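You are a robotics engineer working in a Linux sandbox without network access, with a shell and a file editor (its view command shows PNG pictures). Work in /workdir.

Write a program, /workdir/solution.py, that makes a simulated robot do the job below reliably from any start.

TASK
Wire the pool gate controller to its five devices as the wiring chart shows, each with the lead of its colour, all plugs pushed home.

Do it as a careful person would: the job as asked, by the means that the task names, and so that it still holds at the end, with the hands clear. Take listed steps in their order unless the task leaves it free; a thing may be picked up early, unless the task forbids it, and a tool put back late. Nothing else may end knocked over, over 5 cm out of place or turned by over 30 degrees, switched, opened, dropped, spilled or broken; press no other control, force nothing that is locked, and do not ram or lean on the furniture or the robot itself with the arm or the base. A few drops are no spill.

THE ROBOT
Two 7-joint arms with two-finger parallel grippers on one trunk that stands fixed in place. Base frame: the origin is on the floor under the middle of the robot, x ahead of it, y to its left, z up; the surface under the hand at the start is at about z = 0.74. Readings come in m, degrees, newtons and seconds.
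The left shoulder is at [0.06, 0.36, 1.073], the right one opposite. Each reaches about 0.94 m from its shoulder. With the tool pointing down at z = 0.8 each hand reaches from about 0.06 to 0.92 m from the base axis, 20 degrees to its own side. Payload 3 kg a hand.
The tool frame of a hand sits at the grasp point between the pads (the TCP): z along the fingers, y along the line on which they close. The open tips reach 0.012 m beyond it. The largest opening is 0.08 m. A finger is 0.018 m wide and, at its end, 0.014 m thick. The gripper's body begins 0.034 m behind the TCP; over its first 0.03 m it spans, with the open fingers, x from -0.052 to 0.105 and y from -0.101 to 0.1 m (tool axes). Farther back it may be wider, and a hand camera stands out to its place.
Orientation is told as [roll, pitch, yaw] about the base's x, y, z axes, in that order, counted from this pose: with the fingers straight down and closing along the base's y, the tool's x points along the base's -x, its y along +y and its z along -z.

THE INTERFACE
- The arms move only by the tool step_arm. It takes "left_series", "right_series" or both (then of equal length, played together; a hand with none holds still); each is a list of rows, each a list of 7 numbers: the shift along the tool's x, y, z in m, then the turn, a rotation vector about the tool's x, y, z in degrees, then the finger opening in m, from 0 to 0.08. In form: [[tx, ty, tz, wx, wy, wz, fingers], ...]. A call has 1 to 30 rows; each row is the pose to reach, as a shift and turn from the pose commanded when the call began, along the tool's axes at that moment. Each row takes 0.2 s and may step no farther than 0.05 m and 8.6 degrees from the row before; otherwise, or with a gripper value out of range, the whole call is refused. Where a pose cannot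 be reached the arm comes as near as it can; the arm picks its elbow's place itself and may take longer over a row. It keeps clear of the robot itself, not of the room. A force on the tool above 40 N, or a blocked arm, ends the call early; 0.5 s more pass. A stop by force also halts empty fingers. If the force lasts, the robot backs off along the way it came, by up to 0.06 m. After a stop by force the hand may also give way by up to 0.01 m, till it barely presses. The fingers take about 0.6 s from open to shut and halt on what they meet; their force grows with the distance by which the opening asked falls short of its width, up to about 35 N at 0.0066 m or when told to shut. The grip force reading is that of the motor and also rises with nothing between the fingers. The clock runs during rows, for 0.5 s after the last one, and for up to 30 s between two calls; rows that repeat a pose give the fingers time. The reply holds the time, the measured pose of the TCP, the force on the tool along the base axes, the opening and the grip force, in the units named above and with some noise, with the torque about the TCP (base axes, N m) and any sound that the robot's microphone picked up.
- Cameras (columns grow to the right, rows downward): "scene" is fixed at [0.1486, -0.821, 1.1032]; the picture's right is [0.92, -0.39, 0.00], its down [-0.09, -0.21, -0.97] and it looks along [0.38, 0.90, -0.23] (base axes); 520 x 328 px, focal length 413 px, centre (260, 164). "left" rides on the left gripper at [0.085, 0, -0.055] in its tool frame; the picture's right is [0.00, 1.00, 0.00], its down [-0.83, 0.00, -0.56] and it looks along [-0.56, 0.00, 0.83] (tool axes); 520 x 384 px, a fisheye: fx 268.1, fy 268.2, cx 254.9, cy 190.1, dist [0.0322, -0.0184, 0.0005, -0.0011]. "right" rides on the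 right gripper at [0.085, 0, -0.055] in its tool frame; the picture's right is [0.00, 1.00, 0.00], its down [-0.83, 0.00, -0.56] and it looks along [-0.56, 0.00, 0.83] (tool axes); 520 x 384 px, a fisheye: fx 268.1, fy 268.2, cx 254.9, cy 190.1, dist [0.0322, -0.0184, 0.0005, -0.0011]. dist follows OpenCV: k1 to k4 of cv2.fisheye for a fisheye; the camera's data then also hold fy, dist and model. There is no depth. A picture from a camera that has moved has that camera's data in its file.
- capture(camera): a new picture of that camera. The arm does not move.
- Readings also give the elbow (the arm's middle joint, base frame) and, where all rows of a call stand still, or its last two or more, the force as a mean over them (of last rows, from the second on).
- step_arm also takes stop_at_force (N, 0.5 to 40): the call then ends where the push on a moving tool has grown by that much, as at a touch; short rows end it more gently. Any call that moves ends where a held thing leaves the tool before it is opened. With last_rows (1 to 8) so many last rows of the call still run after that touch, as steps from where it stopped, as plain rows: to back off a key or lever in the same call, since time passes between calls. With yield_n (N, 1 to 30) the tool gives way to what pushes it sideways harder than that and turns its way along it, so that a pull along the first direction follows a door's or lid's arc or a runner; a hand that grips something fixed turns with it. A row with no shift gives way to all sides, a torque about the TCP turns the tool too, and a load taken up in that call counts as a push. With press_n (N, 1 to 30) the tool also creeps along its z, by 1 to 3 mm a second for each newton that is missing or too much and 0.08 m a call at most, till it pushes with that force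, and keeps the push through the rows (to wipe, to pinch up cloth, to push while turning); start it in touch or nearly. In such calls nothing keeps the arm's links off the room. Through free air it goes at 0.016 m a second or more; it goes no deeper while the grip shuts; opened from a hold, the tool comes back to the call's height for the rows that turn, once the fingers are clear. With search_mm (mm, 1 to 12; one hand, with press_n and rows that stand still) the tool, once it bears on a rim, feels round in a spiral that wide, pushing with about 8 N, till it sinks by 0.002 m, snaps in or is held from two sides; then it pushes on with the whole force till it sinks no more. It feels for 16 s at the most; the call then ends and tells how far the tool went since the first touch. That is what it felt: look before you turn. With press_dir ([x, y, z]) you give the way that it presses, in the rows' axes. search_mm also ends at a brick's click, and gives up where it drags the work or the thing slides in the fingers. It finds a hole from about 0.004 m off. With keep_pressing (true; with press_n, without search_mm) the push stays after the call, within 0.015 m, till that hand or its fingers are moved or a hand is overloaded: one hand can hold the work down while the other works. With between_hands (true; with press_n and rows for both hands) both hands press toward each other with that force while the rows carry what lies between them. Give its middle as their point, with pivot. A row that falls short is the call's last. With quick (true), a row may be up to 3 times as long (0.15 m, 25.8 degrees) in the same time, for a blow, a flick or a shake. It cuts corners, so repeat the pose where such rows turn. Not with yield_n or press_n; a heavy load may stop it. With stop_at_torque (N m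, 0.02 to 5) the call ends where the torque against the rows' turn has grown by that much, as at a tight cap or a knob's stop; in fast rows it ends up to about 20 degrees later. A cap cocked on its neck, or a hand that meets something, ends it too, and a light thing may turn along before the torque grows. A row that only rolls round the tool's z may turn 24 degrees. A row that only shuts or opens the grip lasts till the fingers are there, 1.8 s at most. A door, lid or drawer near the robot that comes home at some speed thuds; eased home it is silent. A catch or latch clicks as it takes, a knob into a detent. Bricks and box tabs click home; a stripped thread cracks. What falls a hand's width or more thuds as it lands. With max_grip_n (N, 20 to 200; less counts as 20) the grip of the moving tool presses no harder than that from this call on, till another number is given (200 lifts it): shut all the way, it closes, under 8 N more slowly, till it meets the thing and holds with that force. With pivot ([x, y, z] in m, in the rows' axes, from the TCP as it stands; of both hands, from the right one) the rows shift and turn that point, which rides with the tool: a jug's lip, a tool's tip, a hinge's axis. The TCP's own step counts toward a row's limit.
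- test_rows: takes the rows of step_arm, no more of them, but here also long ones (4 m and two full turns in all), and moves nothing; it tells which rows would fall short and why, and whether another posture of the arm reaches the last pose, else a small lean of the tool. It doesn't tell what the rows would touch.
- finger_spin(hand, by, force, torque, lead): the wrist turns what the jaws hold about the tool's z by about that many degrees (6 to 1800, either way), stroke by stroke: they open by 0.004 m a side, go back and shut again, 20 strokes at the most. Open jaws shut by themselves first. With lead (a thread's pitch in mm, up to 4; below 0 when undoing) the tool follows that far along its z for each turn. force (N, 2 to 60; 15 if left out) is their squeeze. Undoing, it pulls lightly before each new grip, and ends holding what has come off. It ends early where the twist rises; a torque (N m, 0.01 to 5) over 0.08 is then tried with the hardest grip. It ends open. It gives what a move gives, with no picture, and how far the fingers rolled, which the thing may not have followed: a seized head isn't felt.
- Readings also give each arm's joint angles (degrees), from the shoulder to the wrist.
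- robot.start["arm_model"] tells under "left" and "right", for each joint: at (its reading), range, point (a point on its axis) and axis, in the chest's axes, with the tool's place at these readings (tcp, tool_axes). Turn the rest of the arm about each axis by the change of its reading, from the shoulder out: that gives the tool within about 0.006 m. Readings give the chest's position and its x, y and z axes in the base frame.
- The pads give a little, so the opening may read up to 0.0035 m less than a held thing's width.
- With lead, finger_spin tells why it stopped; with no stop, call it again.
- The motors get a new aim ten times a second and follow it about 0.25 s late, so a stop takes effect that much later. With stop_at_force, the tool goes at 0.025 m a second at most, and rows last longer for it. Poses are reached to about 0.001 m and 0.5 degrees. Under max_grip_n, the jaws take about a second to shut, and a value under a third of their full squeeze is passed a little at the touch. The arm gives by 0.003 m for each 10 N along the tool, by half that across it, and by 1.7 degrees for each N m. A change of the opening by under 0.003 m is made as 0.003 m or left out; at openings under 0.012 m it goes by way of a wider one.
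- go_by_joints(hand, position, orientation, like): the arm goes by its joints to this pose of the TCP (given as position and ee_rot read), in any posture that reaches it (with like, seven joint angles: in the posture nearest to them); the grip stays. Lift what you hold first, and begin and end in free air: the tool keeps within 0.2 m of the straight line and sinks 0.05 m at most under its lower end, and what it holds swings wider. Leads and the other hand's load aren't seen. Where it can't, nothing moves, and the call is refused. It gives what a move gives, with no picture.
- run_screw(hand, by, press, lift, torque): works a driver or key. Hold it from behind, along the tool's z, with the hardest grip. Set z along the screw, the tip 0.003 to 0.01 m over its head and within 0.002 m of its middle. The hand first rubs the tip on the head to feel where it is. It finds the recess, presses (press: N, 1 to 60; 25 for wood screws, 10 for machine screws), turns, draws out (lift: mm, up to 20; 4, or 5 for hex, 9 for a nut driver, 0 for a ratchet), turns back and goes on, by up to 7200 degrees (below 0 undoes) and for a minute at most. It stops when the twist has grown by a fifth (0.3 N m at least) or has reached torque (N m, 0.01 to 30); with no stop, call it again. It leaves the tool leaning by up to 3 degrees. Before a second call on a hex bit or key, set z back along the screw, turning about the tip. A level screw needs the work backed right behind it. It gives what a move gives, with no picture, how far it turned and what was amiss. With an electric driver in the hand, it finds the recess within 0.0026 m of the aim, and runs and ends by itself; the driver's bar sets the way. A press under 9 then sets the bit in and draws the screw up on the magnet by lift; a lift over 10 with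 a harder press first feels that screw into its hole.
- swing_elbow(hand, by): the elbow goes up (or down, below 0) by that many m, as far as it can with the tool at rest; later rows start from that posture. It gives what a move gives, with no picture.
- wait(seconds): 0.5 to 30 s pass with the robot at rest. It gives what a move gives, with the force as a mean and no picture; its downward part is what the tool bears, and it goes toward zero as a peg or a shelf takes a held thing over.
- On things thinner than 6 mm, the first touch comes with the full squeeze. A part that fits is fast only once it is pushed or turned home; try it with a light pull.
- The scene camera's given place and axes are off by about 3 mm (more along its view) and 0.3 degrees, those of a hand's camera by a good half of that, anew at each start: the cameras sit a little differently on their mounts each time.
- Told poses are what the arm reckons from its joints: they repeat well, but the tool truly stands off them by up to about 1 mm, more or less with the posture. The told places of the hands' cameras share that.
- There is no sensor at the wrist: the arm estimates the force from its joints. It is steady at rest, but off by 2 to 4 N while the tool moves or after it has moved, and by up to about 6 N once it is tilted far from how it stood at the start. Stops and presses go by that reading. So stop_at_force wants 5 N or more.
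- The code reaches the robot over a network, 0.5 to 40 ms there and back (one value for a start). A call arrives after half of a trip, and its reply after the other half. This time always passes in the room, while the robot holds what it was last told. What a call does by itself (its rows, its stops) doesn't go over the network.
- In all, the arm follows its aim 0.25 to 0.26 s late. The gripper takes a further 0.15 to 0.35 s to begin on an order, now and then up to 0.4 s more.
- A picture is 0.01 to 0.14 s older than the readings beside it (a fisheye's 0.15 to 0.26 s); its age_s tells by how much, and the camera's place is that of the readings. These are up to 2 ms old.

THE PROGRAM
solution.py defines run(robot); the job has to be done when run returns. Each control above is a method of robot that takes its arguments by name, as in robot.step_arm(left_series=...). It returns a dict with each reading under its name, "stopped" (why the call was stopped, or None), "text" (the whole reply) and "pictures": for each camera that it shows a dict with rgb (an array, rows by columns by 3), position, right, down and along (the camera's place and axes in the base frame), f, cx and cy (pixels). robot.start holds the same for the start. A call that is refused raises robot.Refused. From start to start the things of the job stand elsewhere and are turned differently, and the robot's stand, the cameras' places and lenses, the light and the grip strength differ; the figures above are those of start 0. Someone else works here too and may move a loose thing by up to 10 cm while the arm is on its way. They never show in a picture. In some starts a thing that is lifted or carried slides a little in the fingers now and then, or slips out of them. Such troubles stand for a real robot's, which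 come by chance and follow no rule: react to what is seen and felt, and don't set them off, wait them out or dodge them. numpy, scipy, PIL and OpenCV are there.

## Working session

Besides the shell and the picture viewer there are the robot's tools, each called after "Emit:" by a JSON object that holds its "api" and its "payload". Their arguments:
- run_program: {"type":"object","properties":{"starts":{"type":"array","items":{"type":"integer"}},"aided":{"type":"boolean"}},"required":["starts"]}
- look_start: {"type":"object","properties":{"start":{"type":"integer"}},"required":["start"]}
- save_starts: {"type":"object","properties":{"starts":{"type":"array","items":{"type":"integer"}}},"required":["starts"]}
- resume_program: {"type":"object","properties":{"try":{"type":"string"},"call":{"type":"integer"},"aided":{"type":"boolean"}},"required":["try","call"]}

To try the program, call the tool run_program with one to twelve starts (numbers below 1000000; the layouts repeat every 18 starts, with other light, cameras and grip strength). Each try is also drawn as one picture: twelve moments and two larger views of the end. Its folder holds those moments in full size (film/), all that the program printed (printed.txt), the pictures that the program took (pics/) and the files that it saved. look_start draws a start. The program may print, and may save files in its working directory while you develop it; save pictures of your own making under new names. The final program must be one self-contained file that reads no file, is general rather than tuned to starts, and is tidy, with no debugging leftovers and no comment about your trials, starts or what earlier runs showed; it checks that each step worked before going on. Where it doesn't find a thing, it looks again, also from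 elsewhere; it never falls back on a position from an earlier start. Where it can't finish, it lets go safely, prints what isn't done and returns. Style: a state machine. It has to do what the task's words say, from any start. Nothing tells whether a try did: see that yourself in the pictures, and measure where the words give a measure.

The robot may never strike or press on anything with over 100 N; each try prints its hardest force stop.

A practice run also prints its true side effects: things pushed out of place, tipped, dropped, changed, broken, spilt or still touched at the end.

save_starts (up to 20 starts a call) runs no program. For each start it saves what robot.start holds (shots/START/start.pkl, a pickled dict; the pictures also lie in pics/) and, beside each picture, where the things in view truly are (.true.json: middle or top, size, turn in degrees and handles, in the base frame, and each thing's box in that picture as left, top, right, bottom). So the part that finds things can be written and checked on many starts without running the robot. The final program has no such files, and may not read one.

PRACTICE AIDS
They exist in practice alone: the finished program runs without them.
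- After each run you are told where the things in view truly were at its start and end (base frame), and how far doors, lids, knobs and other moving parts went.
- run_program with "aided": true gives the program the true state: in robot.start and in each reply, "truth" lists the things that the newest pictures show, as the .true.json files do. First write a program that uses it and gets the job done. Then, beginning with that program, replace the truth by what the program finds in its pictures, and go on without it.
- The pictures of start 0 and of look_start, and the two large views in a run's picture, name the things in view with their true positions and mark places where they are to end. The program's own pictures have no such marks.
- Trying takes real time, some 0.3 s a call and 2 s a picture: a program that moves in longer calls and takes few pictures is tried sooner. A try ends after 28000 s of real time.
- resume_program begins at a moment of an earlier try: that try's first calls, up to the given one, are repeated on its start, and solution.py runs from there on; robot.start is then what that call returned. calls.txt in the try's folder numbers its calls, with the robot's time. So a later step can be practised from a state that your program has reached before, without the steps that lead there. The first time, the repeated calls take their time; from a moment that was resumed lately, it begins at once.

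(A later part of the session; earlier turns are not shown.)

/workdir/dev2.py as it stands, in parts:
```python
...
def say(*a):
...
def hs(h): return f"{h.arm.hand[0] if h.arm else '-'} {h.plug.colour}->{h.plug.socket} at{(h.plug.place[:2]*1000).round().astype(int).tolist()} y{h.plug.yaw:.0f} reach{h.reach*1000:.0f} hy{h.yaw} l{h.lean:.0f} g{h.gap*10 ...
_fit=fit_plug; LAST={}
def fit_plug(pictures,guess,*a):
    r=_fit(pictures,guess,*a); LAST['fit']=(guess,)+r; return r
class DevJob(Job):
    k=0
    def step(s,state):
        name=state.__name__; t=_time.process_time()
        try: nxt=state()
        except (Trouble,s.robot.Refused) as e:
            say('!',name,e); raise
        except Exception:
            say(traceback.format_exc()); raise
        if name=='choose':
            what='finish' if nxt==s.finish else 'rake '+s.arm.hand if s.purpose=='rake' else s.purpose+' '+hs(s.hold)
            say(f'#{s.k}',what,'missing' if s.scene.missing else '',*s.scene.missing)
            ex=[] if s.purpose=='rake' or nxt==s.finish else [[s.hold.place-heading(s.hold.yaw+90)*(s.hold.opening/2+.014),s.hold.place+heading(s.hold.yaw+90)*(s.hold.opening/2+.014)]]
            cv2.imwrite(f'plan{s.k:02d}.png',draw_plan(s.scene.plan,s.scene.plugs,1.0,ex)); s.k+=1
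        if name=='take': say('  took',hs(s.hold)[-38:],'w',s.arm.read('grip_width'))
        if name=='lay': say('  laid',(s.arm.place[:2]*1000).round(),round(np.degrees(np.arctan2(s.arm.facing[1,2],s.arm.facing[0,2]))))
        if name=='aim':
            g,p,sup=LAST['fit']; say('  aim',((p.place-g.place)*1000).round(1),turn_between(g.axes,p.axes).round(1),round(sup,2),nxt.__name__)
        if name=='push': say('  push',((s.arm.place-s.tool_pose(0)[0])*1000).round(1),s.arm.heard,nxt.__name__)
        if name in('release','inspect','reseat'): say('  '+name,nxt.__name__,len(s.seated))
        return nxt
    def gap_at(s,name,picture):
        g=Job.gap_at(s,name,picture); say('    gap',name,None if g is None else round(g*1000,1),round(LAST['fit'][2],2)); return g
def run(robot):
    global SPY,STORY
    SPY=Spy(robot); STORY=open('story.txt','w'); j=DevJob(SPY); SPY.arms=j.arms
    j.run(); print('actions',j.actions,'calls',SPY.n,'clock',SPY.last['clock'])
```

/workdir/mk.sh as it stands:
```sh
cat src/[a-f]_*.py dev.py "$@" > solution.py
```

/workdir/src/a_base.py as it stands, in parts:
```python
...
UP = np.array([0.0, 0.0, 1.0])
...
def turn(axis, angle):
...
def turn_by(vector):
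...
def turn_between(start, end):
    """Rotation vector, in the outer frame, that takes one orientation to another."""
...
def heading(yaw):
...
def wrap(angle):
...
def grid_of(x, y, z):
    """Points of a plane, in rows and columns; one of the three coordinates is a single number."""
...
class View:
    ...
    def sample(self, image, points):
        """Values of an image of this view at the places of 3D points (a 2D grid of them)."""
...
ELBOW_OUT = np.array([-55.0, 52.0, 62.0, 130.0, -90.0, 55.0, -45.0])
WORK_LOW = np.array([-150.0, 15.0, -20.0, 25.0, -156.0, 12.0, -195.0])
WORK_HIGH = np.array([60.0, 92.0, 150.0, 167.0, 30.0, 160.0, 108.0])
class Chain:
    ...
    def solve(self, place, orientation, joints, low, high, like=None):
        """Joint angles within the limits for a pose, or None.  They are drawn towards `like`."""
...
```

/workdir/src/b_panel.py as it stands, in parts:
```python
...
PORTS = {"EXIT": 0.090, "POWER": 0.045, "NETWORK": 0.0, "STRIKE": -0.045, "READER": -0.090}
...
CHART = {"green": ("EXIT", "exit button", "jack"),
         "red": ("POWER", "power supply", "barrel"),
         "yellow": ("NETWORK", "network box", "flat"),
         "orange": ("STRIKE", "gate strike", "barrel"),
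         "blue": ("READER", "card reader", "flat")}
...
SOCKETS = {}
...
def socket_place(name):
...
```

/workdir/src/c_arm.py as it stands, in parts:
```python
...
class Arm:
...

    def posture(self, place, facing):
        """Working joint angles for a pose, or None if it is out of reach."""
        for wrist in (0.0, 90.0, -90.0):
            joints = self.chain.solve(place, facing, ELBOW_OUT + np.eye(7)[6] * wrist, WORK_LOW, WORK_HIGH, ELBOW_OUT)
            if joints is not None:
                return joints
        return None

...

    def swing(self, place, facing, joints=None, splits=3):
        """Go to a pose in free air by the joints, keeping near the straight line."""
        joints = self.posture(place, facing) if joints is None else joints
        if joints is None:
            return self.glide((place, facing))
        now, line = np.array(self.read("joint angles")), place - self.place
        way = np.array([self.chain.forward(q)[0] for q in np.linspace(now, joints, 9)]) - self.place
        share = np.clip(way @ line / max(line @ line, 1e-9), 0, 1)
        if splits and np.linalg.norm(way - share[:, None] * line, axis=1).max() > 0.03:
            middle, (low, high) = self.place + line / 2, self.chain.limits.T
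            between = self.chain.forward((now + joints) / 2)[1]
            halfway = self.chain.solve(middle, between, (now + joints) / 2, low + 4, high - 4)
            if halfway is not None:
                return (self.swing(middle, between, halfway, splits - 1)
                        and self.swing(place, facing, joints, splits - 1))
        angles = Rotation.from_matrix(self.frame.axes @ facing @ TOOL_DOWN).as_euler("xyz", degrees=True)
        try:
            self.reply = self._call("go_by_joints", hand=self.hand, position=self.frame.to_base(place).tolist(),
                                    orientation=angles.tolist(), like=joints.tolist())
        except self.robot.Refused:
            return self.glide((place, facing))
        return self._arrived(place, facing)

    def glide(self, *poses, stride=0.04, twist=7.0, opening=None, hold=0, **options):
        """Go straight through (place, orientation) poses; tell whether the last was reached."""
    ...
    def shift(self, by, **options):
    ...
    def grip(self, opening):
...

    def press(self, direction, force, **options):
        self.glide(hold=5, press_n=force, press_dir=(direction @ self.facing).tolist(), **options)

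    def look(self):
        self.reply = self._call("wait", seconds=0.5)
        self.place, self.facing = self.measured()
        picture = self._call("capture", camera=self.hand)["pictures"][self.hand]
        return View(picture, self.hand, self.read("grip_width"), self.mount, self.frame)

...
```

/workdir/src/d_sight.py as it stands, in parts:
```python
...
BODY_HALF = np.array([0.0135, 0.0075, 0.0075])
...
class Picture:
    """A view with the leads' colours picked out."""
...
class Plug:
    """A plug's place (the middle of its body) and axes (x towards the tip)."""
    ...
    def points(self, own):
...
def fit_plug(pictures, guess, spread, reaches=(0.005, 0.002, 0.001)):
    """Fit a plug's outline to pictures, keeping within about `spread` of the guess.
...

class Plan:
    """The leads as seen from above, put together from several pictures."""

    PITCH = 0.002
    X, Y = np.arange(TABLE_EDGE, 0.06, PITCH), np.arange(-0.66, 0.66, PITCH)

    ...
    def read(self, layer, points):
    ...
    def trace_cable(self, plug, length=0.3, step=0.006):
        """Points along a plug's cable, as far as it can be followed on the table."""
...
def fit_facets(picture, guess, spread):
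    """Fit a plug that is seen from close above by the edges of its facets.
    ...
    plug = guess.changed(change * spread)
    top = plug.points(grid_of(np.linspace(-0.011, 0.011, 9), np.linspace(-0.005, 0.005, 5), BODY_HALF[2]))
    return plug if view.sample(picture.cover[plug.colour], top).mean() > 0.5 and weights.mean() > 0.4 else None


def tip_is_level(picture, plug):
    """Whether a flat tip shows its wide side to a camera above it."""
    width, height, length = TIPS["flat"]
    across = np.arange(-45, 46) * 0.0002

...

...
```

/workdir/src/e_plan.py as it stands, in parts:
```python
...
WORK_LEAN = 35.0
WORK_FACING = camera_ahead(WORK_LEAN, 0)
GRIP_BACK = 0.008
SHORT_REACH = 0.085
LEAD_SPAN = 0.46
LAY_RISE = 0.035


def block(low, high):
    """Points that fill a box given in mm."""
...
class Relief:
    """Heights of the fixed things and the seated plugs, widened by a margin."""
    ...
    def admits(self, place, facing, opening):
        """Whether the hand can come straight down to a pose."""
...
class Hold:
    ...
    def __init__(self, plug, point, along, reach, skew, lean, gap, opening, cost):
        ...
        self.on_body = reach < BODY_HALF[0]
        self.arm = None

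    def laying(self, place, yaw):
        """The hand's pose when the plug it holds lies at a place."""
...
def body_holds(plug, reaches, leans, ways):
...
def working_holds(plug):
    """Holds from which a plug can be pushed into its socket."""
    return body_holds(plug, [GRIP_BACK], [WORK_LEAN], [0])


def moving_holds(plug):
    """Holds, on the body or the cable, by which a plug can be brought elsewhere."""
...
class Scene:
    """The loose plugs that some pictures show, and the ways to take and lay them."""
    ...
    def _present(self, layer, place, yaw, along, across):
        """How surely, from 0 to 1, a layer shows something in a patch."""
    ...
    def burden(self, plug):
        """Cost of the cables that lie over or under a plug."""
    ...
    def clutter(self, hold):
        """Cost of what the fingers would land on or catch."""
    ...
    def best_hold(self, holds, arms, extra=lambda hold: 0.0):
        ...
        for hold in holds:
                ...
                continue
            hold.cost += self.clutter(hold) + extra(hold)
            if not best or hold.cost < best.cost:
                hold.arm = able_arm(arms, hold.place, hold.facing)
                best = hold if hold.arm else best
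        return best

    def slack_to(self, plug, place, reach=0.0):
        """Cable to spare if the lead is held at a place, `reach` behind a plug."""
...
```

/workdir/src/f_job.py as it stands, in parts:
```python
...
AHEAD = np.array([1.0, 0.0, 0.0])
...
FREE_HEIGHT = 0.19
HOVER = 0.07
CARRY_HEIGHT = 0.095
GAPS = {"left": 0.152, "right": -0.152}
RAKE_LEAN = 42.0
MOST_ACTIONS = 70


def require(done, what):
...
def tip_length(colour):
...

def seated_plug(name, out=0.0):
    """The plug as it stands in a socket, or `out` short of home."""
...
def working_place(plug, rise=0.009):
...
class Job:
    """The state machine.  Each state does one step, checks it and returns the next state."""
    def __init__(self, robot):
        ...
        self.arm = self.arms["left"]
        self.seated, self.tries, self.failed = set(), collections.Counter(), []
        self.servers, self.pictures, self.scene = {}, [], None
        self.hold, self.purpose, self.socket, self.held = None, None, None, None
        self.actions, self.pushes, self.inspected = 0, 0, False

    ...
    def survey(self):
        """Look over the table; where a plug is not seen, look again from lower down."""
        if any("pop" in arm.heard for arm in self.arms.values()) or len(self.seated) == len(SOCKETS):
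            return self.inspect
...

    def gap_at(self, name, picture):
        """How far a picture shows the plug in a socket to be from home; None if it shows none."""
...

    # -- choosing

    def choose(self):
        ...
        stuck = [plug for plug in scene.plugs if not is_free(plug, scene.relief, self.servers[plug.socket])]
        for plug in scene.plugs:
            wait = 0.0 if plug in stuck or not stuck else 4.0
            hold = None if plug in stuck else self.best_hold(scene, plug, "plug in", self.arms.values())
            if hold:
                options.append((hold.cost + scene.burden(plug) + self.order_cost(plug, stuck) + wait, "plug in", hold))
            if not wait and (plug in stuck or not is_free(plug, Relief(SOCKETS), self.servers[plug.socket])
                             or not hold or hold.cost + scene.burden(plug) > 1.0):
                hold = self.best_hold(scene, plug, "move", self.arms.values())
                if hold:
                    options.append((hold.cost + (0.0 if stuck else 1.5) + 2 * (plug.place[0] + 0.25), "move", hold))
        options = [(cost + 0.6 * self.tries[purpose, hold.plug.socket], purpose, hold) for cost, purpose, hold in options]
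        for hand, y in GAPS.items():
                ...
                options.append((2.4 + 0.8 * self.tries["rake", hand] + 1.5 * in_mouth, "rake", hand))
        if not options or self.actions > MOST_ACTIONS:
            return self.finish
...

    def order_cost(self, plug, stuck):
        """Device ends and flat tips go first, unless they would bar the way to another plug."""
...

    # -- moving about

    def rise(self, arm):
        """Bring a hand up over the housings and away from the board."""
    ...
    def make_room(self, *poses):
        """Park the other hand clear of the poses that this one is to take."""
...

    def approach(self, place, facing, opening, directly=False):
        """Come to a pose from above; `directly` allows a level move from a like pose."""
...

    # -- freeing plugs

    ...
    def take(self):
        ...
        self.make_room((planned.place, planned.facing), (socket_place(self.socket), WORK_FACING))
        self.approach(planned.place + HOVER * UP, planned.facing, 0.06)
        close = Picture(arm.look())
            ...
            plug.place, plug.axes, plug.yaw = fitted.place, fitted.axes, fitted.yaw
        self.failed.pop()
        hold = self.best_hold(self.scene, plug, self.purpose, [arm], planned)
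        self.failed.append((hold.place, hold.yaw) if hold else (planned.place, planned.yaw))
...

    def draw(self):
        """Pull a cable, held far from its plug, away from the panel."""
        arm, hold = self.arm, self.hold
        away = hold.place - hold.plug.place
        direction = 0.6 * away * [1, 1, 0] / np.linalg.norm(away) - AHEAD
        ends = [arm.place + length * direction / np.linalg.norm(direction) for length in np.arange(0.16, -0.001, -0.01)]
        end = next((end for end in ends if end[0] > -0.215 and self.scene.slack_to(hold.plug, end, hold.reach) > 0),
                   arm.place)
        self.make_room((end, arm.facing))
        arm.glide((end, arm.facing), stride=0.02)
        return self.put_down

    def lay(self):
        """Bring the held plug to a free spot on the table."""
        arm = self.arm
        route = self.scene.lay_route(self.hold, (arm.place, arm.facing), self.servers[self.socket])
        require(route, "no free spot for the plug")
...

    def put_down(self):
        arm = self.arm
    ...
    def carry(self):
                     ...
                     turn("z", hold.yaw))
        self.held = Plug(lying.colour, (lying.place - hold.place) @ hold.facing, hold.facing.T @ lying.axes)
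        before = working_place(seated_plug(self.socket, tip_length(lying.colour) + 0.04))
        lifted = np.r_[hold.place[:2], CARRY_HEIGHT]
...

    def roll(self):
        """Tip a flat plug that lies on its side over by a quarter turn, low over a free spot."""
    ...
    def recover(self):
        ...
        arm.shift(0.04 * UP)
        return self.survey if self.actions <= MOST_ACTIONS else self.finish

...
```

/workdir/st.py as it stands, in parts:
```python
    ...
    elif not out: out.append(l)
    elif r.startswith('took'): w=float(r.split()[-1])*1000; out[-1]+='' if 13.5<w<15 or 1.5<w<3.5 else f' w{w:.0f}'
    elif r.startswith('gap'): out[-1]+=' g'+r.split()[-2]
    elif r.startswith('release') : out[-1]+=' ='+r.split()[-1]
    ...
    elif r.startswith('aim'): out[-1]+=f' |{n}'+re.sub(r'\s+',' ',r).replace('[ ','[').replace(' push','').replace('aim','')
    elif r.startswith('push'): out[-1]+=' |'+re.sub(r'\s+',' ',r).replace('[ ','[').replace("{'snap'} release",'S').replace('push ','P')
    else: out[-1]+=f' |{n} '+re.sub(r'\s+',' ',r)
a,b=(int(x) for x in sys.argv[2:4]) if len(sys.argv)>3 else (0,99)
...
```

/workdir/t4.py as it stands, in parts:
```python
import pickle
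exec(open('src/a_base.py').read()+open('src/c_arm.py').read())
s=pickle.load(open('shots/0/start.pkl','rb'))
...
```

```bash
cd /workdir; cp -r src src_017; python - <<'EOF'
import re
def sub(f,a,b,n=1):
    s=open(f).read(); assert s.count(a)>=1,(f,a); open(f,'w').write(s.replace(a,b,n))
def between(f,a,b,new):
    s=open(f).read(); i=s.index(a); j=s.index(b,i) if b else len(s); open(f,'w').write(s[:i]+new+s[j:])
C,E,J='src/c_arm.py','src/e_plan.py','src/f_job.py'
between(C,'    def posture(','    def swing(','''    def posture(self, place, facing, onward=()):
        """Working joint angles for a pose, from which the arm can go on through more poses; else None."""
        for wrist in (0.0, 90.0, -90.0):
            joints = self.chain.solve(place, facing, ELBOW_OUT + np.eye(7)[6] * wrist, WORK_LOW, WORK_HIGH, ELBOW_OUT)
            if self.follow(onward, joints) is not None:
                return joints
        return None

    def follow(self, poses, joints):
        """Joint angles after gliding from `joints` through some poses, or None if a joint runs out."""
        for place, facing in poses:
            joints = None if joints is None else self.chain.solve(place, facing, joints, WORK_LOW, WORK_HIGH)
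        return joints

    def reaches(self, place, facing, onward=()):
        key = len(onward), *np.round(np.r_[place / 0.02, facing[:, 1:].ravel() / 0.12]).astype(int)
        if key not in self._reachable:
            self._reachable[key] = self.posture(place, facing, onward) is not None
        return self._reachable[key]

''')
between(C,'    def press(','    def look(','''    def press(self, direction, force, *poses, **options):
        self.glide(*poses, hold=5, press_n=force, press_dir=(direction @ self.facing).tolist(), **options)

''')
sub(E,'LAY_RISE = 0.035\n','LAY_RISE = 0.035\nHOVER = 0.07\nCARRY_X, CARRY_HEIGHT = -0.115, 0.095\n')
sub(E,'''        self.arm = None

''','''        self.arm, self.to_socket = None, False

    def onward(self):
        """Poses to which the arm has to get from this hold."""
        carried = np.array([CARRY_X, self.place[1], CARRY_HEIGHT]), WORK_FACING
        return [(self.place + HOVER * UP, self.facing)] + [carried] * self.to_socket

''')
sub(E,'''    return body_holds(plug, [GRIP_BACK], [WORK_LEAN], [0])
''','''    holds = body_holds(plug, [GRIP_BACK], [WORK_LEAN], [0])
    for hold in holds:
        hold.to_socket = True
    return holds
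''')
sub(E,'''            hold.cost += self.clutter(hold) + extra(hold)
''','''            hold.cost += self.clutter(hold) + extra(hold)
            if hold.reach >= SHORT_REACH:
                hold.cost += 3 * np.clip(1 - self.draw_end(hold)[1] / 0.04, 0, 1)
''')
sub(E,'able_arm(arms, hold.place, hold.facing)\n                best','able_arm(arms, hold.place, hold.facing, hold.onward())\n                best')
between(E,'    def slack_to(',None,'''    def slack_to(self, plug, places, reach):
        """Cable to spare if the lead is held at these places, `reach` behind a plug."""
        anchors = [socket_place(name) for name in self.seated if SOCKETS[name][1] == plug.colour]
        return LEAD_SPAN - reach - sum(np.linalg.norm(places - anchor, axis=-1) for anchor in anchors)

    def draw_end(self, hold):
        """Where to pull a cable that is held far from its plug, and how much that frees the plug."""
        start = hold.plug.place
        ends = grid_of(np.arange(-0.215, -0.1, 0.02), hold.place[1] + np.arange(-0.18, 0.19, 0.02),
                       hold.place[2] + LAY_RISE).reshape(-1, 3)
        pulled = np.maximum(np.linalg.norm(ends - start, axis=1) - hold.reach, 0)
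        landing = start[0] + (ends[:, 0] - start[0]) * pulled / (pulled + hold.reach)
        gains = (max(start[0], -0.13) - np.maximum(landing, -0.13) + 0.5 * np.minimum(pulled, 0.06)
                 - 0.12 * np.linalg.norm(ends - hold.place, axis=1)
                 + np.minimum(self.slack_to(hold.plug, ends, hold.reach), 0) * 3)
        return ends[np.argmax(gains)], gains.max()

    def lay_route(self, hold, arms):
        """Poses that take the held plug to a free spot where one of the arms can take it, or None."""
        plug, arm, crowded = hold.plug, hold.arm, Relief(SOCKETS, 0.012)
        others = np.reshape([other.place for other in self.plugs if other.socket != plug.socket], (-1, 3))
        anchor = plug.cable[-1] if len(plug.cable) > 20 else plug.place - 0.2 * heading(plug.yaw)
        out = np.r_[min(arm.place[0], -0.11), arm.place[1:]], arm.facing
        span, spots = np.linalg.norm(arm.place - anchor), []
        for x, y, yaw in itertools.product(np.arange(-0.11, -0.225, -0.015), np.arange(-0.48, 0.49, 0.02),
                                           range(-100, 101, 20)):
            place = np.array([x, y, BODY_HALF[2]])
            rear, held = place - (hold.reach + 0.04) * heading(yaw), place - hold.reach * heading(yaw)
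            travel = np.linalg.norm(held - arm.place)
            if travel > 0.24 or rear[0] < -0.245 or self.slack_to(plug, rear, hold.reach + 0.02) < 0:
                continue
            trail = np.linspace(rear, anchor, 12)
            lead = np.degrees(np.arctan2(*(rear - anchor)[1::-1]))
            spots.append((3 * np.clip(1 - np.linalg.norm(others - place, axis=1) / 0.06, 0, 1).sum()
                          + 0.5 * np.clip(1 - np.linalg.norm(others[:, None] - trail, axis=2).min(1) / 0.03, 0, 1).sum()
                          + 0.5 * self._present(self.foreign[plug.colour], place, yaw,
                                                np.arange(-0.025, 0.026, 0.005), [-0.01, -0.005, 0, 0.005, 0.01])
                          + 0.7 * (wrap(yaw - lead) / 90) ** 2 + 4 * travel + 3 * max(0.0, -0.19 - rear[0])
                          + 3 * abs(np.linalg.norm(held - anchor) - span), place, yaw))
        spare, joints = None, np.array(arm.read("joint angles"))
        for _, place, yaw in sorted(spots, key=lambda spot: spot[0]):
            end = hold.laying(place, yaw)
            route = [out, (end[0] + LAY_RISE * UP, end[1]), end]
            spin = turn_between(out[1], end[1])
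            if (np.linalg.norm(spin) > 110 or not self.relief.admits(*end, hold.opening) or not all(
                    self.relief.admits(out[0] + share * (route[1][0] - out[0]), turn_by(share * spin) @ out[1], 0.015)
                    for share in (0.25, 0.5, 0.75))):
                continue
            ready = working_holds(Plug(plug.colour, place, turn("z", yaw)))[0]
            good = crowded.admits(ready.place, ready.facing, ready.opening) and able_arm(
                arms, ready.place, ready.facing, ready.onward())
            if (good or not spare) and arm.reaches(*end) and arm.follow(route, joints) is not None:
                if good:
                    return route
                spare = route
        return spare


def able_arm(arms, place, facing, onward=()):
    """The arm that reaches a pose and can go on from it; the one on that side if both do."""
    return next((arm for arm in sorted(arms, key=lambda arm: -arm.side * place[1])
                 if arm.reaches(place, facing, onward)), None)


def is_free(plug, relief, arms):
    """Whether the fixed things let one of the arms take a plug by a working hold."""
    return any(relief.admits(hold.place, hold.facing, hold.opening)
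               and able_arm(arms, hold.place, hold.facing, hold.onward()) for hold in working_holds(plug)[::4])
''')
sub(J,'HOVER = 0.07\nCARRY_HEIGHT = 0.095\n','')
sub(J,'MOST_ACTIONS = 70\n','''MOST_ACTIONS = 45

# Device ends go before their controller ends, and inner leads before those that will lie over them.
ORDER = ("exit button", "gate strike", "STRIKE", "network box", "NETWORK",
         "EXIT", "card reader", "READER", "power supply", "POWER")

# Sideways and upward shifts, in mm, that free a tip which binds in its socket.
EASINGS = ((0.0, -1.2), (0.0, -2.8), (1.5, -1.5), (-1.5, -1.5), (0.0, 0.8))
''')
sub(J,'def seated_plug(','''def apart(*colours):
    """Whether two leads belong to stretches of the panel that do not overlap."""
    one, other = sorted(sorted(SOCKETS[name][0] for name in CHART[colour][:2]) for colour in colours)
    return one[1] < other[0]


def seated_plug(''')
sub(J,'self.seated, self.tries, self.failed = set(), collections.Counter(), []','self.seated, self.tries, self.failed = {}, collections.Counter(), []')
sub(J,'self.actions, self.pushes, self.inspected = 0, 0, False','self.actions, self.pushes = 0, 0')
between(J,'    def gap_at(','    # -- choosing','''    def gap_at(self, name):
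        """Look down on a socket: how far its plug is from home, or None if it has none."""
        self.arm = able_arm(self.servers[name], working_place(seated_plug(name)), WORK_FACING) or self.servers[name][0]
        readings = []
        for aside in (0.0, 0.025, -0.025):
            self.approach(working_place(seated_plug(name, 0.055)) + [0.0, aside, 0.04], WORK_FACING, 0.05)
            picture = Picture(self.arm.look())
            plug, support = fit_plug([picture], seated_plug(name, 0.002), np.array([5, 1, 0.1, 0.1, 0.3, 2]),
                                     (0.008, 0.003, 0.001))
            if shows_colour(picture, plug):
                readings.append((support, -plug.points(BODY_HALF * AHEAD)[0]))
                if support > 0.5:
                    break
        return max(readings)[1] if readings else None

    def inspect(self):
        """See that every plug which was pushed home still is."""
        for name in sorted(self.seated, key=lambda name: -SOCKETS[name][0]):
            gap = self.gap_at(name)
            if gap is None or gap > self.seated[name] + 0.0008:
                del self.seated[name]
                if gap is not None:
                    self.socket = name
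                    return self.reseat
        for arm in self.arms.values():
            arm.heard.clear()
        return self.finish if len(self.seated) == len(SOCKETS) else self.survey

''')
between(J,'        for plug in scene.plugs:\n            wait','        options = [(cost +','''        for plug in scene.plugs:
            wait = 0.0 if plug in stuck else self.order_cost(plug) + 6.0 * bool(stuck)
            hold = None if plug in stuck else self.best_hold(scene, plug, "plug in", self.servers[plug.socket])
            if hold:
                options.append((wait + hold.cost + scene.burden(plug) + 3.0 * self.bars(plug, stuck), "plug in", hold))
            if (not hold or hold.cost + scene.burden(plug) > 1.0
                    or not is_free(plug, Relief(SOCKETS), self.servers[plug.socket])):
                hold = self.best_hold(scene, plug, "move", self.arms.values())
                if hold:
                    options.append((wait + hold.cost + 1.2 * (not stuck) + 2 * (plug.place[0] + 0.25), "move", hold))
''')
between(J,'    def order_cost(','    # -- moving about','''    def order_cost(self, plug):
        """Cost of taking a plug before its turn."""
        before = [SOCKETS[name][1] for name in ORDER[:ORDER.index(plug.socket)] if name not in self.seated]
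        return (0.1 * len(before) + 2.5 * (plug.colour in before)
                + 2.5 * any(apart(plug.colour, colour) for colour in before))

    def bars(self, plug, stuck):
        """Whether a plug, once in its socket, would keep the hand from another."""
        after = Relief([*self.seated, plug.socket])
        return any(not is_free(other, after, self.servers[other.socket]) for other in self.scene.plugs
                   if other is not plug and other not in stuck)

    def best_hold(self, scene, plug, purpose, arms, near=None):
        def failed_before(hold):
            return sum(np.linalg.norm(hold.place - place) < 0.012 and abs(wrap(hold.yaw - yaw)) < 12
                       for place, yaw in self.failed)

        holds = working_holds(plug) if purpose == "plug in" else moving_holds(plug)
        if near:
            holds = [hold for hold in holds
                     if np.linalg.norm(hold.place - near.place) < 0.04 and abs(wrap(hold.yaw - near.yaw)) < 45]
        return scene.best_hold(holds, arms, failed_before)

''')
between(J,'    def approach(','    # -- freeing plugs','''    def approach(self, place, facing, opening, joints=None):
        """Come to a pose, from above unless the hand already faces that way at that height."""
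        arm = self.arm
        self.make_room((place, facing))
        if np.linalg.norm(turn_between(arm.facing, facing)) > 5 or abs(arm.place[2] - place[2]) > 0.01:
            self.rise(arm)
            joints = arm.posture(place, facing) if joints is None else joints
            for x, z in ((min(place[0], -0.09), FREE_HEIGHT), (-0.12, FREE_HEIGHT), (min(place[0], -0.12), 0.14)):
                over = np.array([x, place[1], z]), facing
                if arm.follow([over], joints) is not None:
                    break
            require(arm.swing(*over, arm.follow([over], joints)), "no way over the place")
        require(arm.glide((place, facing), opening=opening), "no way down to the place")

''')
between(J,'        self.approach(planned.place + HOVER','        self.failed.pop()\n        hold =','''        self.approach(planned.place + HOVER * UP, planned.facing, 0.06,
                      arm.posture(planned.place, planned.facing, planned.onward()))
        close, plug = Picture(arm.look()), planned.plug
        self.scene = Scene([close] + self.pictures, self.seated)
        if planned.reach < SHORT_REACH:
            plug, support = fit_plug([close], plug, np.array([4, 4, 0.3, 0.5, 0.5, 8]), (0.008, 0.003, 0.001))
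            require(support > 0.3 and shows_colour(close, plug), "the plug is not where it was")
        plug.socket, plug.cable = self.socket, self.scene.plan.trace_cable(plug)
        self.scene.plugs = [plug] + [other for other in self.scene.plugs if other.colour != plug.colour
                                     or np.linalg.norm(other.place - plug.place) > 0.02]
''')
between(J,'    def draw(self):','    def put_down(','''    def draw(self):
        """Pull a cable, held far from its plug, so that the plug comes away from the panel."""
        arm, (end, _) = self.arm, self.scene.draw_end(self.hold)
        self.make_room((end, arm.facing))
        arm.glide((np.r_[min(arm.place[0], -0.1), arm.place[1:]], arm.facing), (end, arm.facing), stride=0.02)
        return self.put_down

    def lay(self):
        """Bring the held plug to a free spot on the table."""
        route = self.scene.lay_route(self.hold, self.servers[self.socket])
        require(route, "no free spot for the plug")
        self.make_room(*route)
        require(self.arm.glide(*route[:-1], stride=0.025), "the lead did not come along")
        return self.put_down

''')
between(J,'        before = working_place(seated_plug(self.socket, tip','    def roll(','''        y, start = SOCKETS[self.socket][0], hold.place[1]
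        way = [(np.array([min(hold.place[0], CARRY_X), start, CARRY_HEIGHT]), hold.facing),
               (np.array([CARRY_X, start + np.clip(y - start, -0.08, 0.08), CARRY_HEIGHT]), WORK_FACING)]
        require(arm.glide((np.r_[hold.place[:2], CARRY_HEIGHT], hold.facing), stride=0.02), "the plug did not come up")
        require(arm.glide(*way, stride=0.03), "the plug did not come along")
        self.pushes = 0
        return self.stretch

    def stretch(self):
        """Draw the lead's loose end up to its port, lest it wind round a lead that lies beyond."""
        arm, colour = self.arm, self.held.colour
        port, y = CHART[colour][0], SOCKETS[self.socket][0]
        side = np.sign(y - PORTS[port])
        beyond = any((PORTS[port] - plug.place[1]) * side > 0.03 for plug in self.scene.plugs if plug.socket == port)
        if beyond and any(apart(colour, SOCKETS[name][1]) for name in self.seated):
            ends = [np.array([CARRY_X, PORTS[port] + side * far, high])
                    for far, high in ((0.45, 0.2), (0.42, 0.24), (0.39, 0.24), (0.35, 0.24))]
            end = next((end for end in ends if arm.reaches(end, WORK_FACING)), arm.place)
            arm.glide((np.array([CARRY_X, y, CARRY_HEIGHT]), WORK_FACING), (end, WORK_FACING), stride=0.02)
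        before = np.array([CARRY_X, y, CARRY_HEIGHT])
        require(arm.glide((before, WORK_FACING), stride=0.03), "the plug did not come along")
        return self.aim

    def tool_pose(self, out):
        """Pose of the hand that has the held plug's body `out` from the face, in line with its socket."""
        facing = self.held.axes.T
        return seated_plug(self.socket, out).place - facing @ self.held.place, facing

    def in_hand(self):
        """The held plug, where the hand now has it."""
        return Plug(self.held.colour, self.arm.place + self.arm.facing @ self.held.place,
                    self.arm.facing @ self.held.axes)

    def note_held(self, plug):
        arm = self.arm
        self.held = Plug(plug.colour, (plug.place - arm.place) @ arm.facing, arm.facing.T @ plug.axes)

    def aim(self):
        """See how the plug sits in the jaws."""
        arm, colour = self.arm, self.held.colour
        require(arm.glide(self.tool_pose(tip_length(colour) + 0.02), stride=0.02), "no way to the socket")
        picture = Picture(arm.look())
        require(arm.read("grip_width") > 0.008, "the plug has slipped out")
        guess = self.in_hand()
        plug = fit_facets(picture, guess, np.array([4, 1, 2.5, 0.01, 0.5, 1]))
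        if plug is None:
            return self.withdraw
        # Height is the least sure measure in a view from above: it counts only where the plug has clearly slid.
        if np.linalg.norm(plug.place - guess.place) < 0.005 and not self.pushes:
            plug.place[2] = guess.place[2]
        self.note_held(plug)
        if CHART[colour][2] == "flat" and not tip_is_level(picture, plug):
            return self.roll
        return self.push

    def push(self):
        """Feel for the socket and press."""
        arm, length = self.arm, tip_length(self.held.colour)
        arm.heard.discard("snap")
        arm.glide(self.tool_pose(length + 0.012), self.tool_pose(length + 0.003), stride=0.005, stop_at_force=10)
        arm.press(AHEAD, 20, search_mm=6)
        return self.ease

    def ease(self):
        """Press on from slightly different places until the plug snaps home."""
        arm = self.arm
        self.pushes += 1
        tip = self.held.points([BODY_HALF[0] + 0.005, 0.0, 0.0])
        mouth, facing = arm.place + arm.facing @ tip, self.held.axes.T
        for aside, up in EASINGS:
            if "snap" in arm.heard:
                return self.release
            place = np.r_[(arm.place + arm.facing @ tip)[0], mouth[1:] + np.array([aside, up]) / 1000] - facing @ tip
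            arm.press(AHEAD, 26, (place, facing))
        if "snap" in arm.heard or self.tool_pose(0.0025)[0][0] < arm.place[0]:
            return self.release
        arm.shift(-0.025 * AHEAD, stride=0.005)
        if arm.read("grip_width") < 0.008:
            return self.release
        return self.aim if self.pushes < 2 else self.withdraw

    def release(self):
        """Let go, and see that the plug stays home."""
        arm, name = self.arm, self.socket
        arm.grip(0.026)
        arm.glide((arm.place + [-0.012, 0.0, 0.03], arm.facing),
                  (working_place(seated_plug(name, 0.055)) + 0.04 * UP, WORK_FACING), stride=0.02)
        gap = self.gap_at(name)
        if gap is None:
            return self.survey
        if gap > 0.0022 and self.tries["reseat", name] % 3 < 2:
            return self.reseat
        self.seated[name] = gap
        return self.survey

    def reseat(self):
        """Take a plug that stands in its socket and press it again."""
        name = self.socket
        self.tries["reseat", name] += 1
        self.actions += 1
        gap = self.gap_at(name)
        if gap is None:
            return self.survey
        arm, plug = self.arm, seated_plug(name, gap)
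        arm.glide((working_place(plug) + [-0.012, 0.0, 0.03], WORK_FACING), opening=0.026, hold=2)
        arm.glide((working_place(plug), WORK_FACING), stride=0.005, stop_at_force=9)
        require(arm.grip(0.0) > 0.008, "the jaws closed on nothing")
        self.note_held(plug)
        plug.socket, plug.cable = name, []
        self.hold, self.pushes = working_holds(plug)[0], 0
        self.hold.arm = arm
        arm.heard.discard("snap")
        return self.ease

    def withdraw(self):
        """Back away from the socket, to lay the plug down and take it afresh."""
        arm = self.arm
        arm.glide((np.r_[-0.08, arm.place[1:]], arm.facing), (np.array([CARRY_X, arm.place[1], 0.06]), WORK_FACING))
        return self.lay

''')
sub(J,'''        self.held = Plug(lying.colour, (lying.place - hold.place) @ hold.facing, hold.facing.T @ lying.axes)
''','''        self.note_held(lying)
''')
sub(J,'self.scene.lay_route(self.hold, (arm.place, arm.facing), self.servers[self.socket])','self.scene.lay_route(self.hold, self.servers[self.socket])')
D='src/d_sight.py'
between(D,'    top = plug.points(grid_of(np.linspace(-0.011, 0.011, 9)','\n\ndef tip_is_level','    return plug if shows_colour(picture, plug) and weights.mean() > 0.4 else None\n')
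sub(D,'class Plan:','''def shows_colour(picture, plug):
    """Whether a picture has a plug's colour where the top of its body would be."""
    top = plug.points(grid_of(np.linspace(-0.011, 0.011, 9), np.linspace(-0.005, 0.005, 5), BODY_HALF[2]))
    return picture.view.sample(picture.cover[plug.colour], top).mean() > 0.4


class Plan:''')
EOF
sed -n '/def carry/,/def stretch/p' src/f_job.py; grep -n "seated" src/*.py | grep -v "self.seated\|seated_plug"
```

```text
    def carry(self):
        """Lift the plug, turn it to the panel and bring it before its socket."""
        arm, hold = self.arm, self.hold
        lying = Plug(hold.plug.colour, np.r_[(hold.place + GRIP_BACK * heading(hold.yaw))[:2], BODY_HALF[2]],
                     turn("z", hold.yaw))
        self.note_held(lying)
        y, start = SOCKETS[self.socket][0], hold.place[1]
        way = [(np.array([min(hold.place[0], CARRY_X), start, CARRY_HEIGHT]), hold.facing),
               (np.array([CARRY_X, start + np.clip(y - start, -0.08, 0.08), CARRY_HEIGHT]), WORK_FACING)]
        require(arm.glide((np.r_[hold.place[:2], CARRY_HEIGHT], hold.facing), stride=0.02), "the plug did not come up")
        require(arm.glide(*way, stride=0.03), "the plug did not come along")
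        self.pushes = 0
        return self.stretch

    def stretch(self):
src/b_panel.py:39:def fixed_boxes(seated=()):
src/b_panel.py:47:                    for name in seated]
src/d_sight.py:136:    def __init__(self, pictures, seated):
src/d_sight.py:137:        self.pictures, self.boxes = pictures, fixed_boxes(seated)
src/e_plan.py:41:    """Heights of the fixed things and the seated plugs, widened by a margin."""
src/e_plan.py:46:    def __init__(self, seated, margin=0.005):
src/e_plan.py:48:        for low, high in fixed_boxes(seated):
src/e_plan.py:124:    def __init__(self, pictures, seated):
src/e_plan.py:125:        self.plan, self.relief, self.plugs = Plan(pictures, seated), Relief(seated), []
src/e_plan.py:128:            sockets = [name for name in (device, port) if name not in seated]
```

```bash
cd /workdir; cat > ed.py <<'EOF'
def sub(f,a,b,n=1):
    s=open(f).read(); assert s.count(a)>=1,(f,a); open(f,'w').write(s.replace(a,b,n))
def between(f,a,b,new):
    s=open(f).read(); i=s.index(a); j=s.index(b,i) if b else len(s); open(f,'w').write(s[:i]+new+s[j:])
A,B,C,D,E,J=['src/'+n+'.py' for n in ('a_base','b_panel','c_arm','d_sight','e_plan','f_job')]
EOF
python - <<'EOF'
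from ed import *
sub(J,'self.actions, self.pushes = 0, 0','self.actions, self.pushes, self.reseats = 0, 0, 0')
sub(J,'''        if any("pop" in arm.heard''','''        if self.actions > MOST_ACTIONS:
            return self.finish
        if any("pop" in arm.heard''')
sub(J,'''                    self.socket = name
''','''                    self.socket, self.reseats = name, 0
''')
sub(J,'if not options or self.actions > MOST_ACTIONS:','if not options:')
sub(J,'        self.pushes = 0\n        return self.stretch','        self.pushes, self.reseats = 0, 0\n        return self.stretch')
sub(J,'self.tries["reseat", name] % 3 < 2','self.reseats < 2')
sub(J,'        self.tries["reseat", name] += 1\n','        self.reseats += 1\n')
sub(J,'return self.survey if self.actions <= MOST_ACTIONS else self.finish','return self.survey')
sub(J,'"""Lift the plug, turn it to the panel and bring it before its socket."""','"""Lift the plug and turn it to the panel."""')
between('dev2.py','_fit=fit_plug','class DevJob','''_fit=fit_facets; LAST={}
def fit_facets(picture,guess,*a):
    r=_fit(picture,guess,*a); LAST['fit']=None if r is None else ((r.place-guess.place)*1000).round(1); return r
''')
between('dev2.py',"        if name=='aim':","def run(",'''        if name=='aim': say('  aim',LAST['fit'],nxt.__name__)
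        if name=='push': say('  push',((s.arm.place-s.tool_pose(0)[0])*1000).round(1),'S'*('snap' in s.arm.heard))
        if name=='ease' and SPY.n>n0: say('  ease',SPY.n-n0,'S'*('snap' in s.arm.heard),nxt.__name__)
        if name=='stretch' and SPY.n>n0+1: say('  stretched')
        if name=='draw': say('  drew',(s.arm.place[:2]*1000).round())
        if name in('release','inspect','reseat'): say('  '+name,nxt.__name__,len(s.seated))
        pop=any('pop' in a.heard for a in s.arms.values())
        if pop and not s.pop: say('  POP in',name)
        s.pop=pop
        return nxt
    pop=False
    def gap_at(s,name):
        g=Job.gap_at(s,name); say('    gap',name,None if g is None else round(g*1000,1)); return g
''')
sub('dev2.py','t=_time.process_time()','n0=SPY.n')
sub('st.py',"r.split()[-2]","r.split()[-1]")
sub('st.py',""".replace("{'snap'} release",'S')""","")
sub('st.py',"x[:230]","x[:300]")
EOF
sh mk.sh dev2.py; cat t11.py; python t11.py 1
```

```text
from ld import *
import types
PP=pickle.load(open('pp.pkl','rb'))
exec(open('dev2.py').read().split('def hs')[1].split('\n')[0].join(['def hs','']))
for r in SURV[:int(sys.argv[1])]:
    st=pickle.load(open(f"shots/{r.split('start')[1]}/start.pkl",'rb'))
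    V=views(r); P,M,n=calibrate(V[2:],Frame(*PP[r]),0.0003)
    for v in V: v.settle(M[v.hand],P)
    j=Job(types.SimpleNamespace(start=st))
    for a in j.arms.values(): a.settle(M[a.hand],P)
    for name in SOCKETS: j.servers[name]=[arm for arm in j.arms.values() if all(arm.reaches(working_place(seated_plug(name, out)), WORK_FACING) for out in (-0.01, 0.06))]
    t=time.time(); j.scene=Scene([Picture(v) for v in V[2:]],set()); t1=time.time(); nx=j.choose(); t2=time.time()
    print(r[-7:],P.origin[:2].round(2),''.join('B' if len(v)==2 else v[0].hand[0] if v else '-' for v in j.servers.values()),j.scene.missing,j.purpose,j.arm.hand if j.purpose=='rake' else hs(j.hold),round(t1-t,1),round(t2-t1,1))
    if j.purpose=='move' and j.hold.reach<SHORT_REACH:
        ro=j.scene.lay_route(j.hold,(j.hold.place+LAY_RISE*UP,j.hold.facing),j.servers[j.socket]); print('   ',ro and (ro[-1][0].round(3),round(np.degrees(np.arctan2(ro[-1][1][1,2],ro[-1][1][0,2])))),round(time.time()-t2,1))
_start0 [0.6  0.05] BBlBrBBBBB [] move l red->power supply at[-63, 236] y82 reach59 hy32 l35 g1 o23 c0.7 1.9 0.3Traceback (most recent call last):
  File "/workdir/t11.py", line 15, in <module>
    ro=j.scene.lay_route(j.hold,(j.hold.place+LAY_RISE*UP,j.hold.facing),j.servers[j.socket]); print('   ',ro and (ro[-1][0].round(3),round(np.degrees(np.arctan2(ro[-1][1][1,2],ro[-1][1][0,2])))),round(time.time()-t2,1))
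TypeError: Scene.lay_route() takes 3 positional arguments but 4 were given
```

```bash
cd /workdir; python - <<'EOF'
from ed import *
sub('t11.py',"ro=j.scene.lay_route(j.hold,(j.hold.place+LAY_RISE*UP,j.hold.facing),j.servers[j.socket])","a=j.arm; a.place,a.facing=j.hold.place+LAY_RISE*UP,j.hold.facing; a.reply=dict(a.reply,**{a.hand+'_joint angles':a.posture(a.place,a.facing)}); ro=j.scene.lay_route(j.hold,j.servers[j.socket])")
EOF
python t11.py 13; python -m pyflakes solution.py 2>/dev/null | head
```

```text
_start0 [0.6  0.05] BBlBrBBBBB [] move l red->power supply at[-63, 236] y82 reach59 hy32 l35 g1 o23 c0.7 1.9 0.3
    (array([-0.13 ,  0.242,  0.016]), 100) 0.2
_start1 [0.75 0.  ] rBlBrBrBlB [] move r green->exit button at[-105, -361] y-87 reach71 hy-77 l35 g1 o14 c0.5 1.9 0.3
    (array([-0.188, -0.29 ,  0.016]), -100) 0.1
_start2 [ 0.7 -0. ] BBlBrBrBBB [] move l red->power supply at[-74, 211] y93 reach59 hy43 l35 g1 o23 c0.7 1.9 0.2
    (array([-0.145,  0.122,  0.016]), 100) 0.2
_start3 [0.75 0.05] BBlBrBrBlB [] move l red->power supply at[-60, 178] y87 reach143 hy37 l35 g1 o23 c1.8 2.0 0.3
_start4 [ 0.71 -0.  ] BBlBrBrBBB [] move l blue->card reader at[-102, 434] y97 reach8 hy97 l15 g2 o28 c0.2 1.9 0.2
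    (array([-0.139,  0.432,  0.015]), 100) 0.1
_start5 [0.6  0.05] BBlBrBBBBB [] move r red->POWER at[-94, -361] y-96 reach59 hy-44 l35 g1 o23 c0.7 1.9 0.2
    (array([-0.16 , -0.242,  0.016]), -100) 0.2
_start6 [0.65 0.15] BBlBBBBBlB [] move l blue->card reader at[-78, 400] y82 reach47 hy52 l35 g1 o18 c0.5 1.8 0.4
    (array([-0.132,  0.374,  0.016]), 100) 0.2
_start7 [0.7  0.15] BllBBBBBlB [] move l red->power supply at[-68, 240] y91 reach59 hy41 l42 g1 o23 c0.7 1.8 0.3
    (array([-0.16 ,  0.162,  0.016]), 100) 0.1
_start9 [0.75 0.05] BBlBrBrBlB [] move l red->power supply at[-108, 159] y109 reach8 hy109 l15 g2 o28 c0.2 1.8 0.2
    (array([-0.184,  0.152,  0.015]), 100) 0.2
start10 [0.66 0.05] BBlBrBBBBB [] move r orange->gate strike at[-89, -158] y-83 reach47 hy-63 l35 g1 o18 c0.5 1.8 0.2
    (array([-0.193, -0.034,  0.016]), -80) 0.2
start11 [0.8 0.1] BlllrBrBlB [] move r orange->gate strike at[-94, -162] y-85 reach47 hy-65 l35 g1 o18 c0.5 1.8 0.2
    (array([-0.162, -0.134,  0.016]), -100) 0.2
start12 [ 0.65 -0.05] BBlBrBrBBB [] move l red->power supply at[-62, 325] y91 reach71 hy41 l42 g1 o23 c0.8 1.8 0.2
    (array([-0.203,  0.27 ,  0.016]), 100) 0.2
start26 [ 0.7  -0.05] rBlBrBrBBB [] move l yellow->NETWORK at[-71, 437] y92 reach-4 hy92 l15 g2 o28 c0.4 1.8 0.3
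    (array([-0.141,  0.444,  0.015]), 100) 0.1
```

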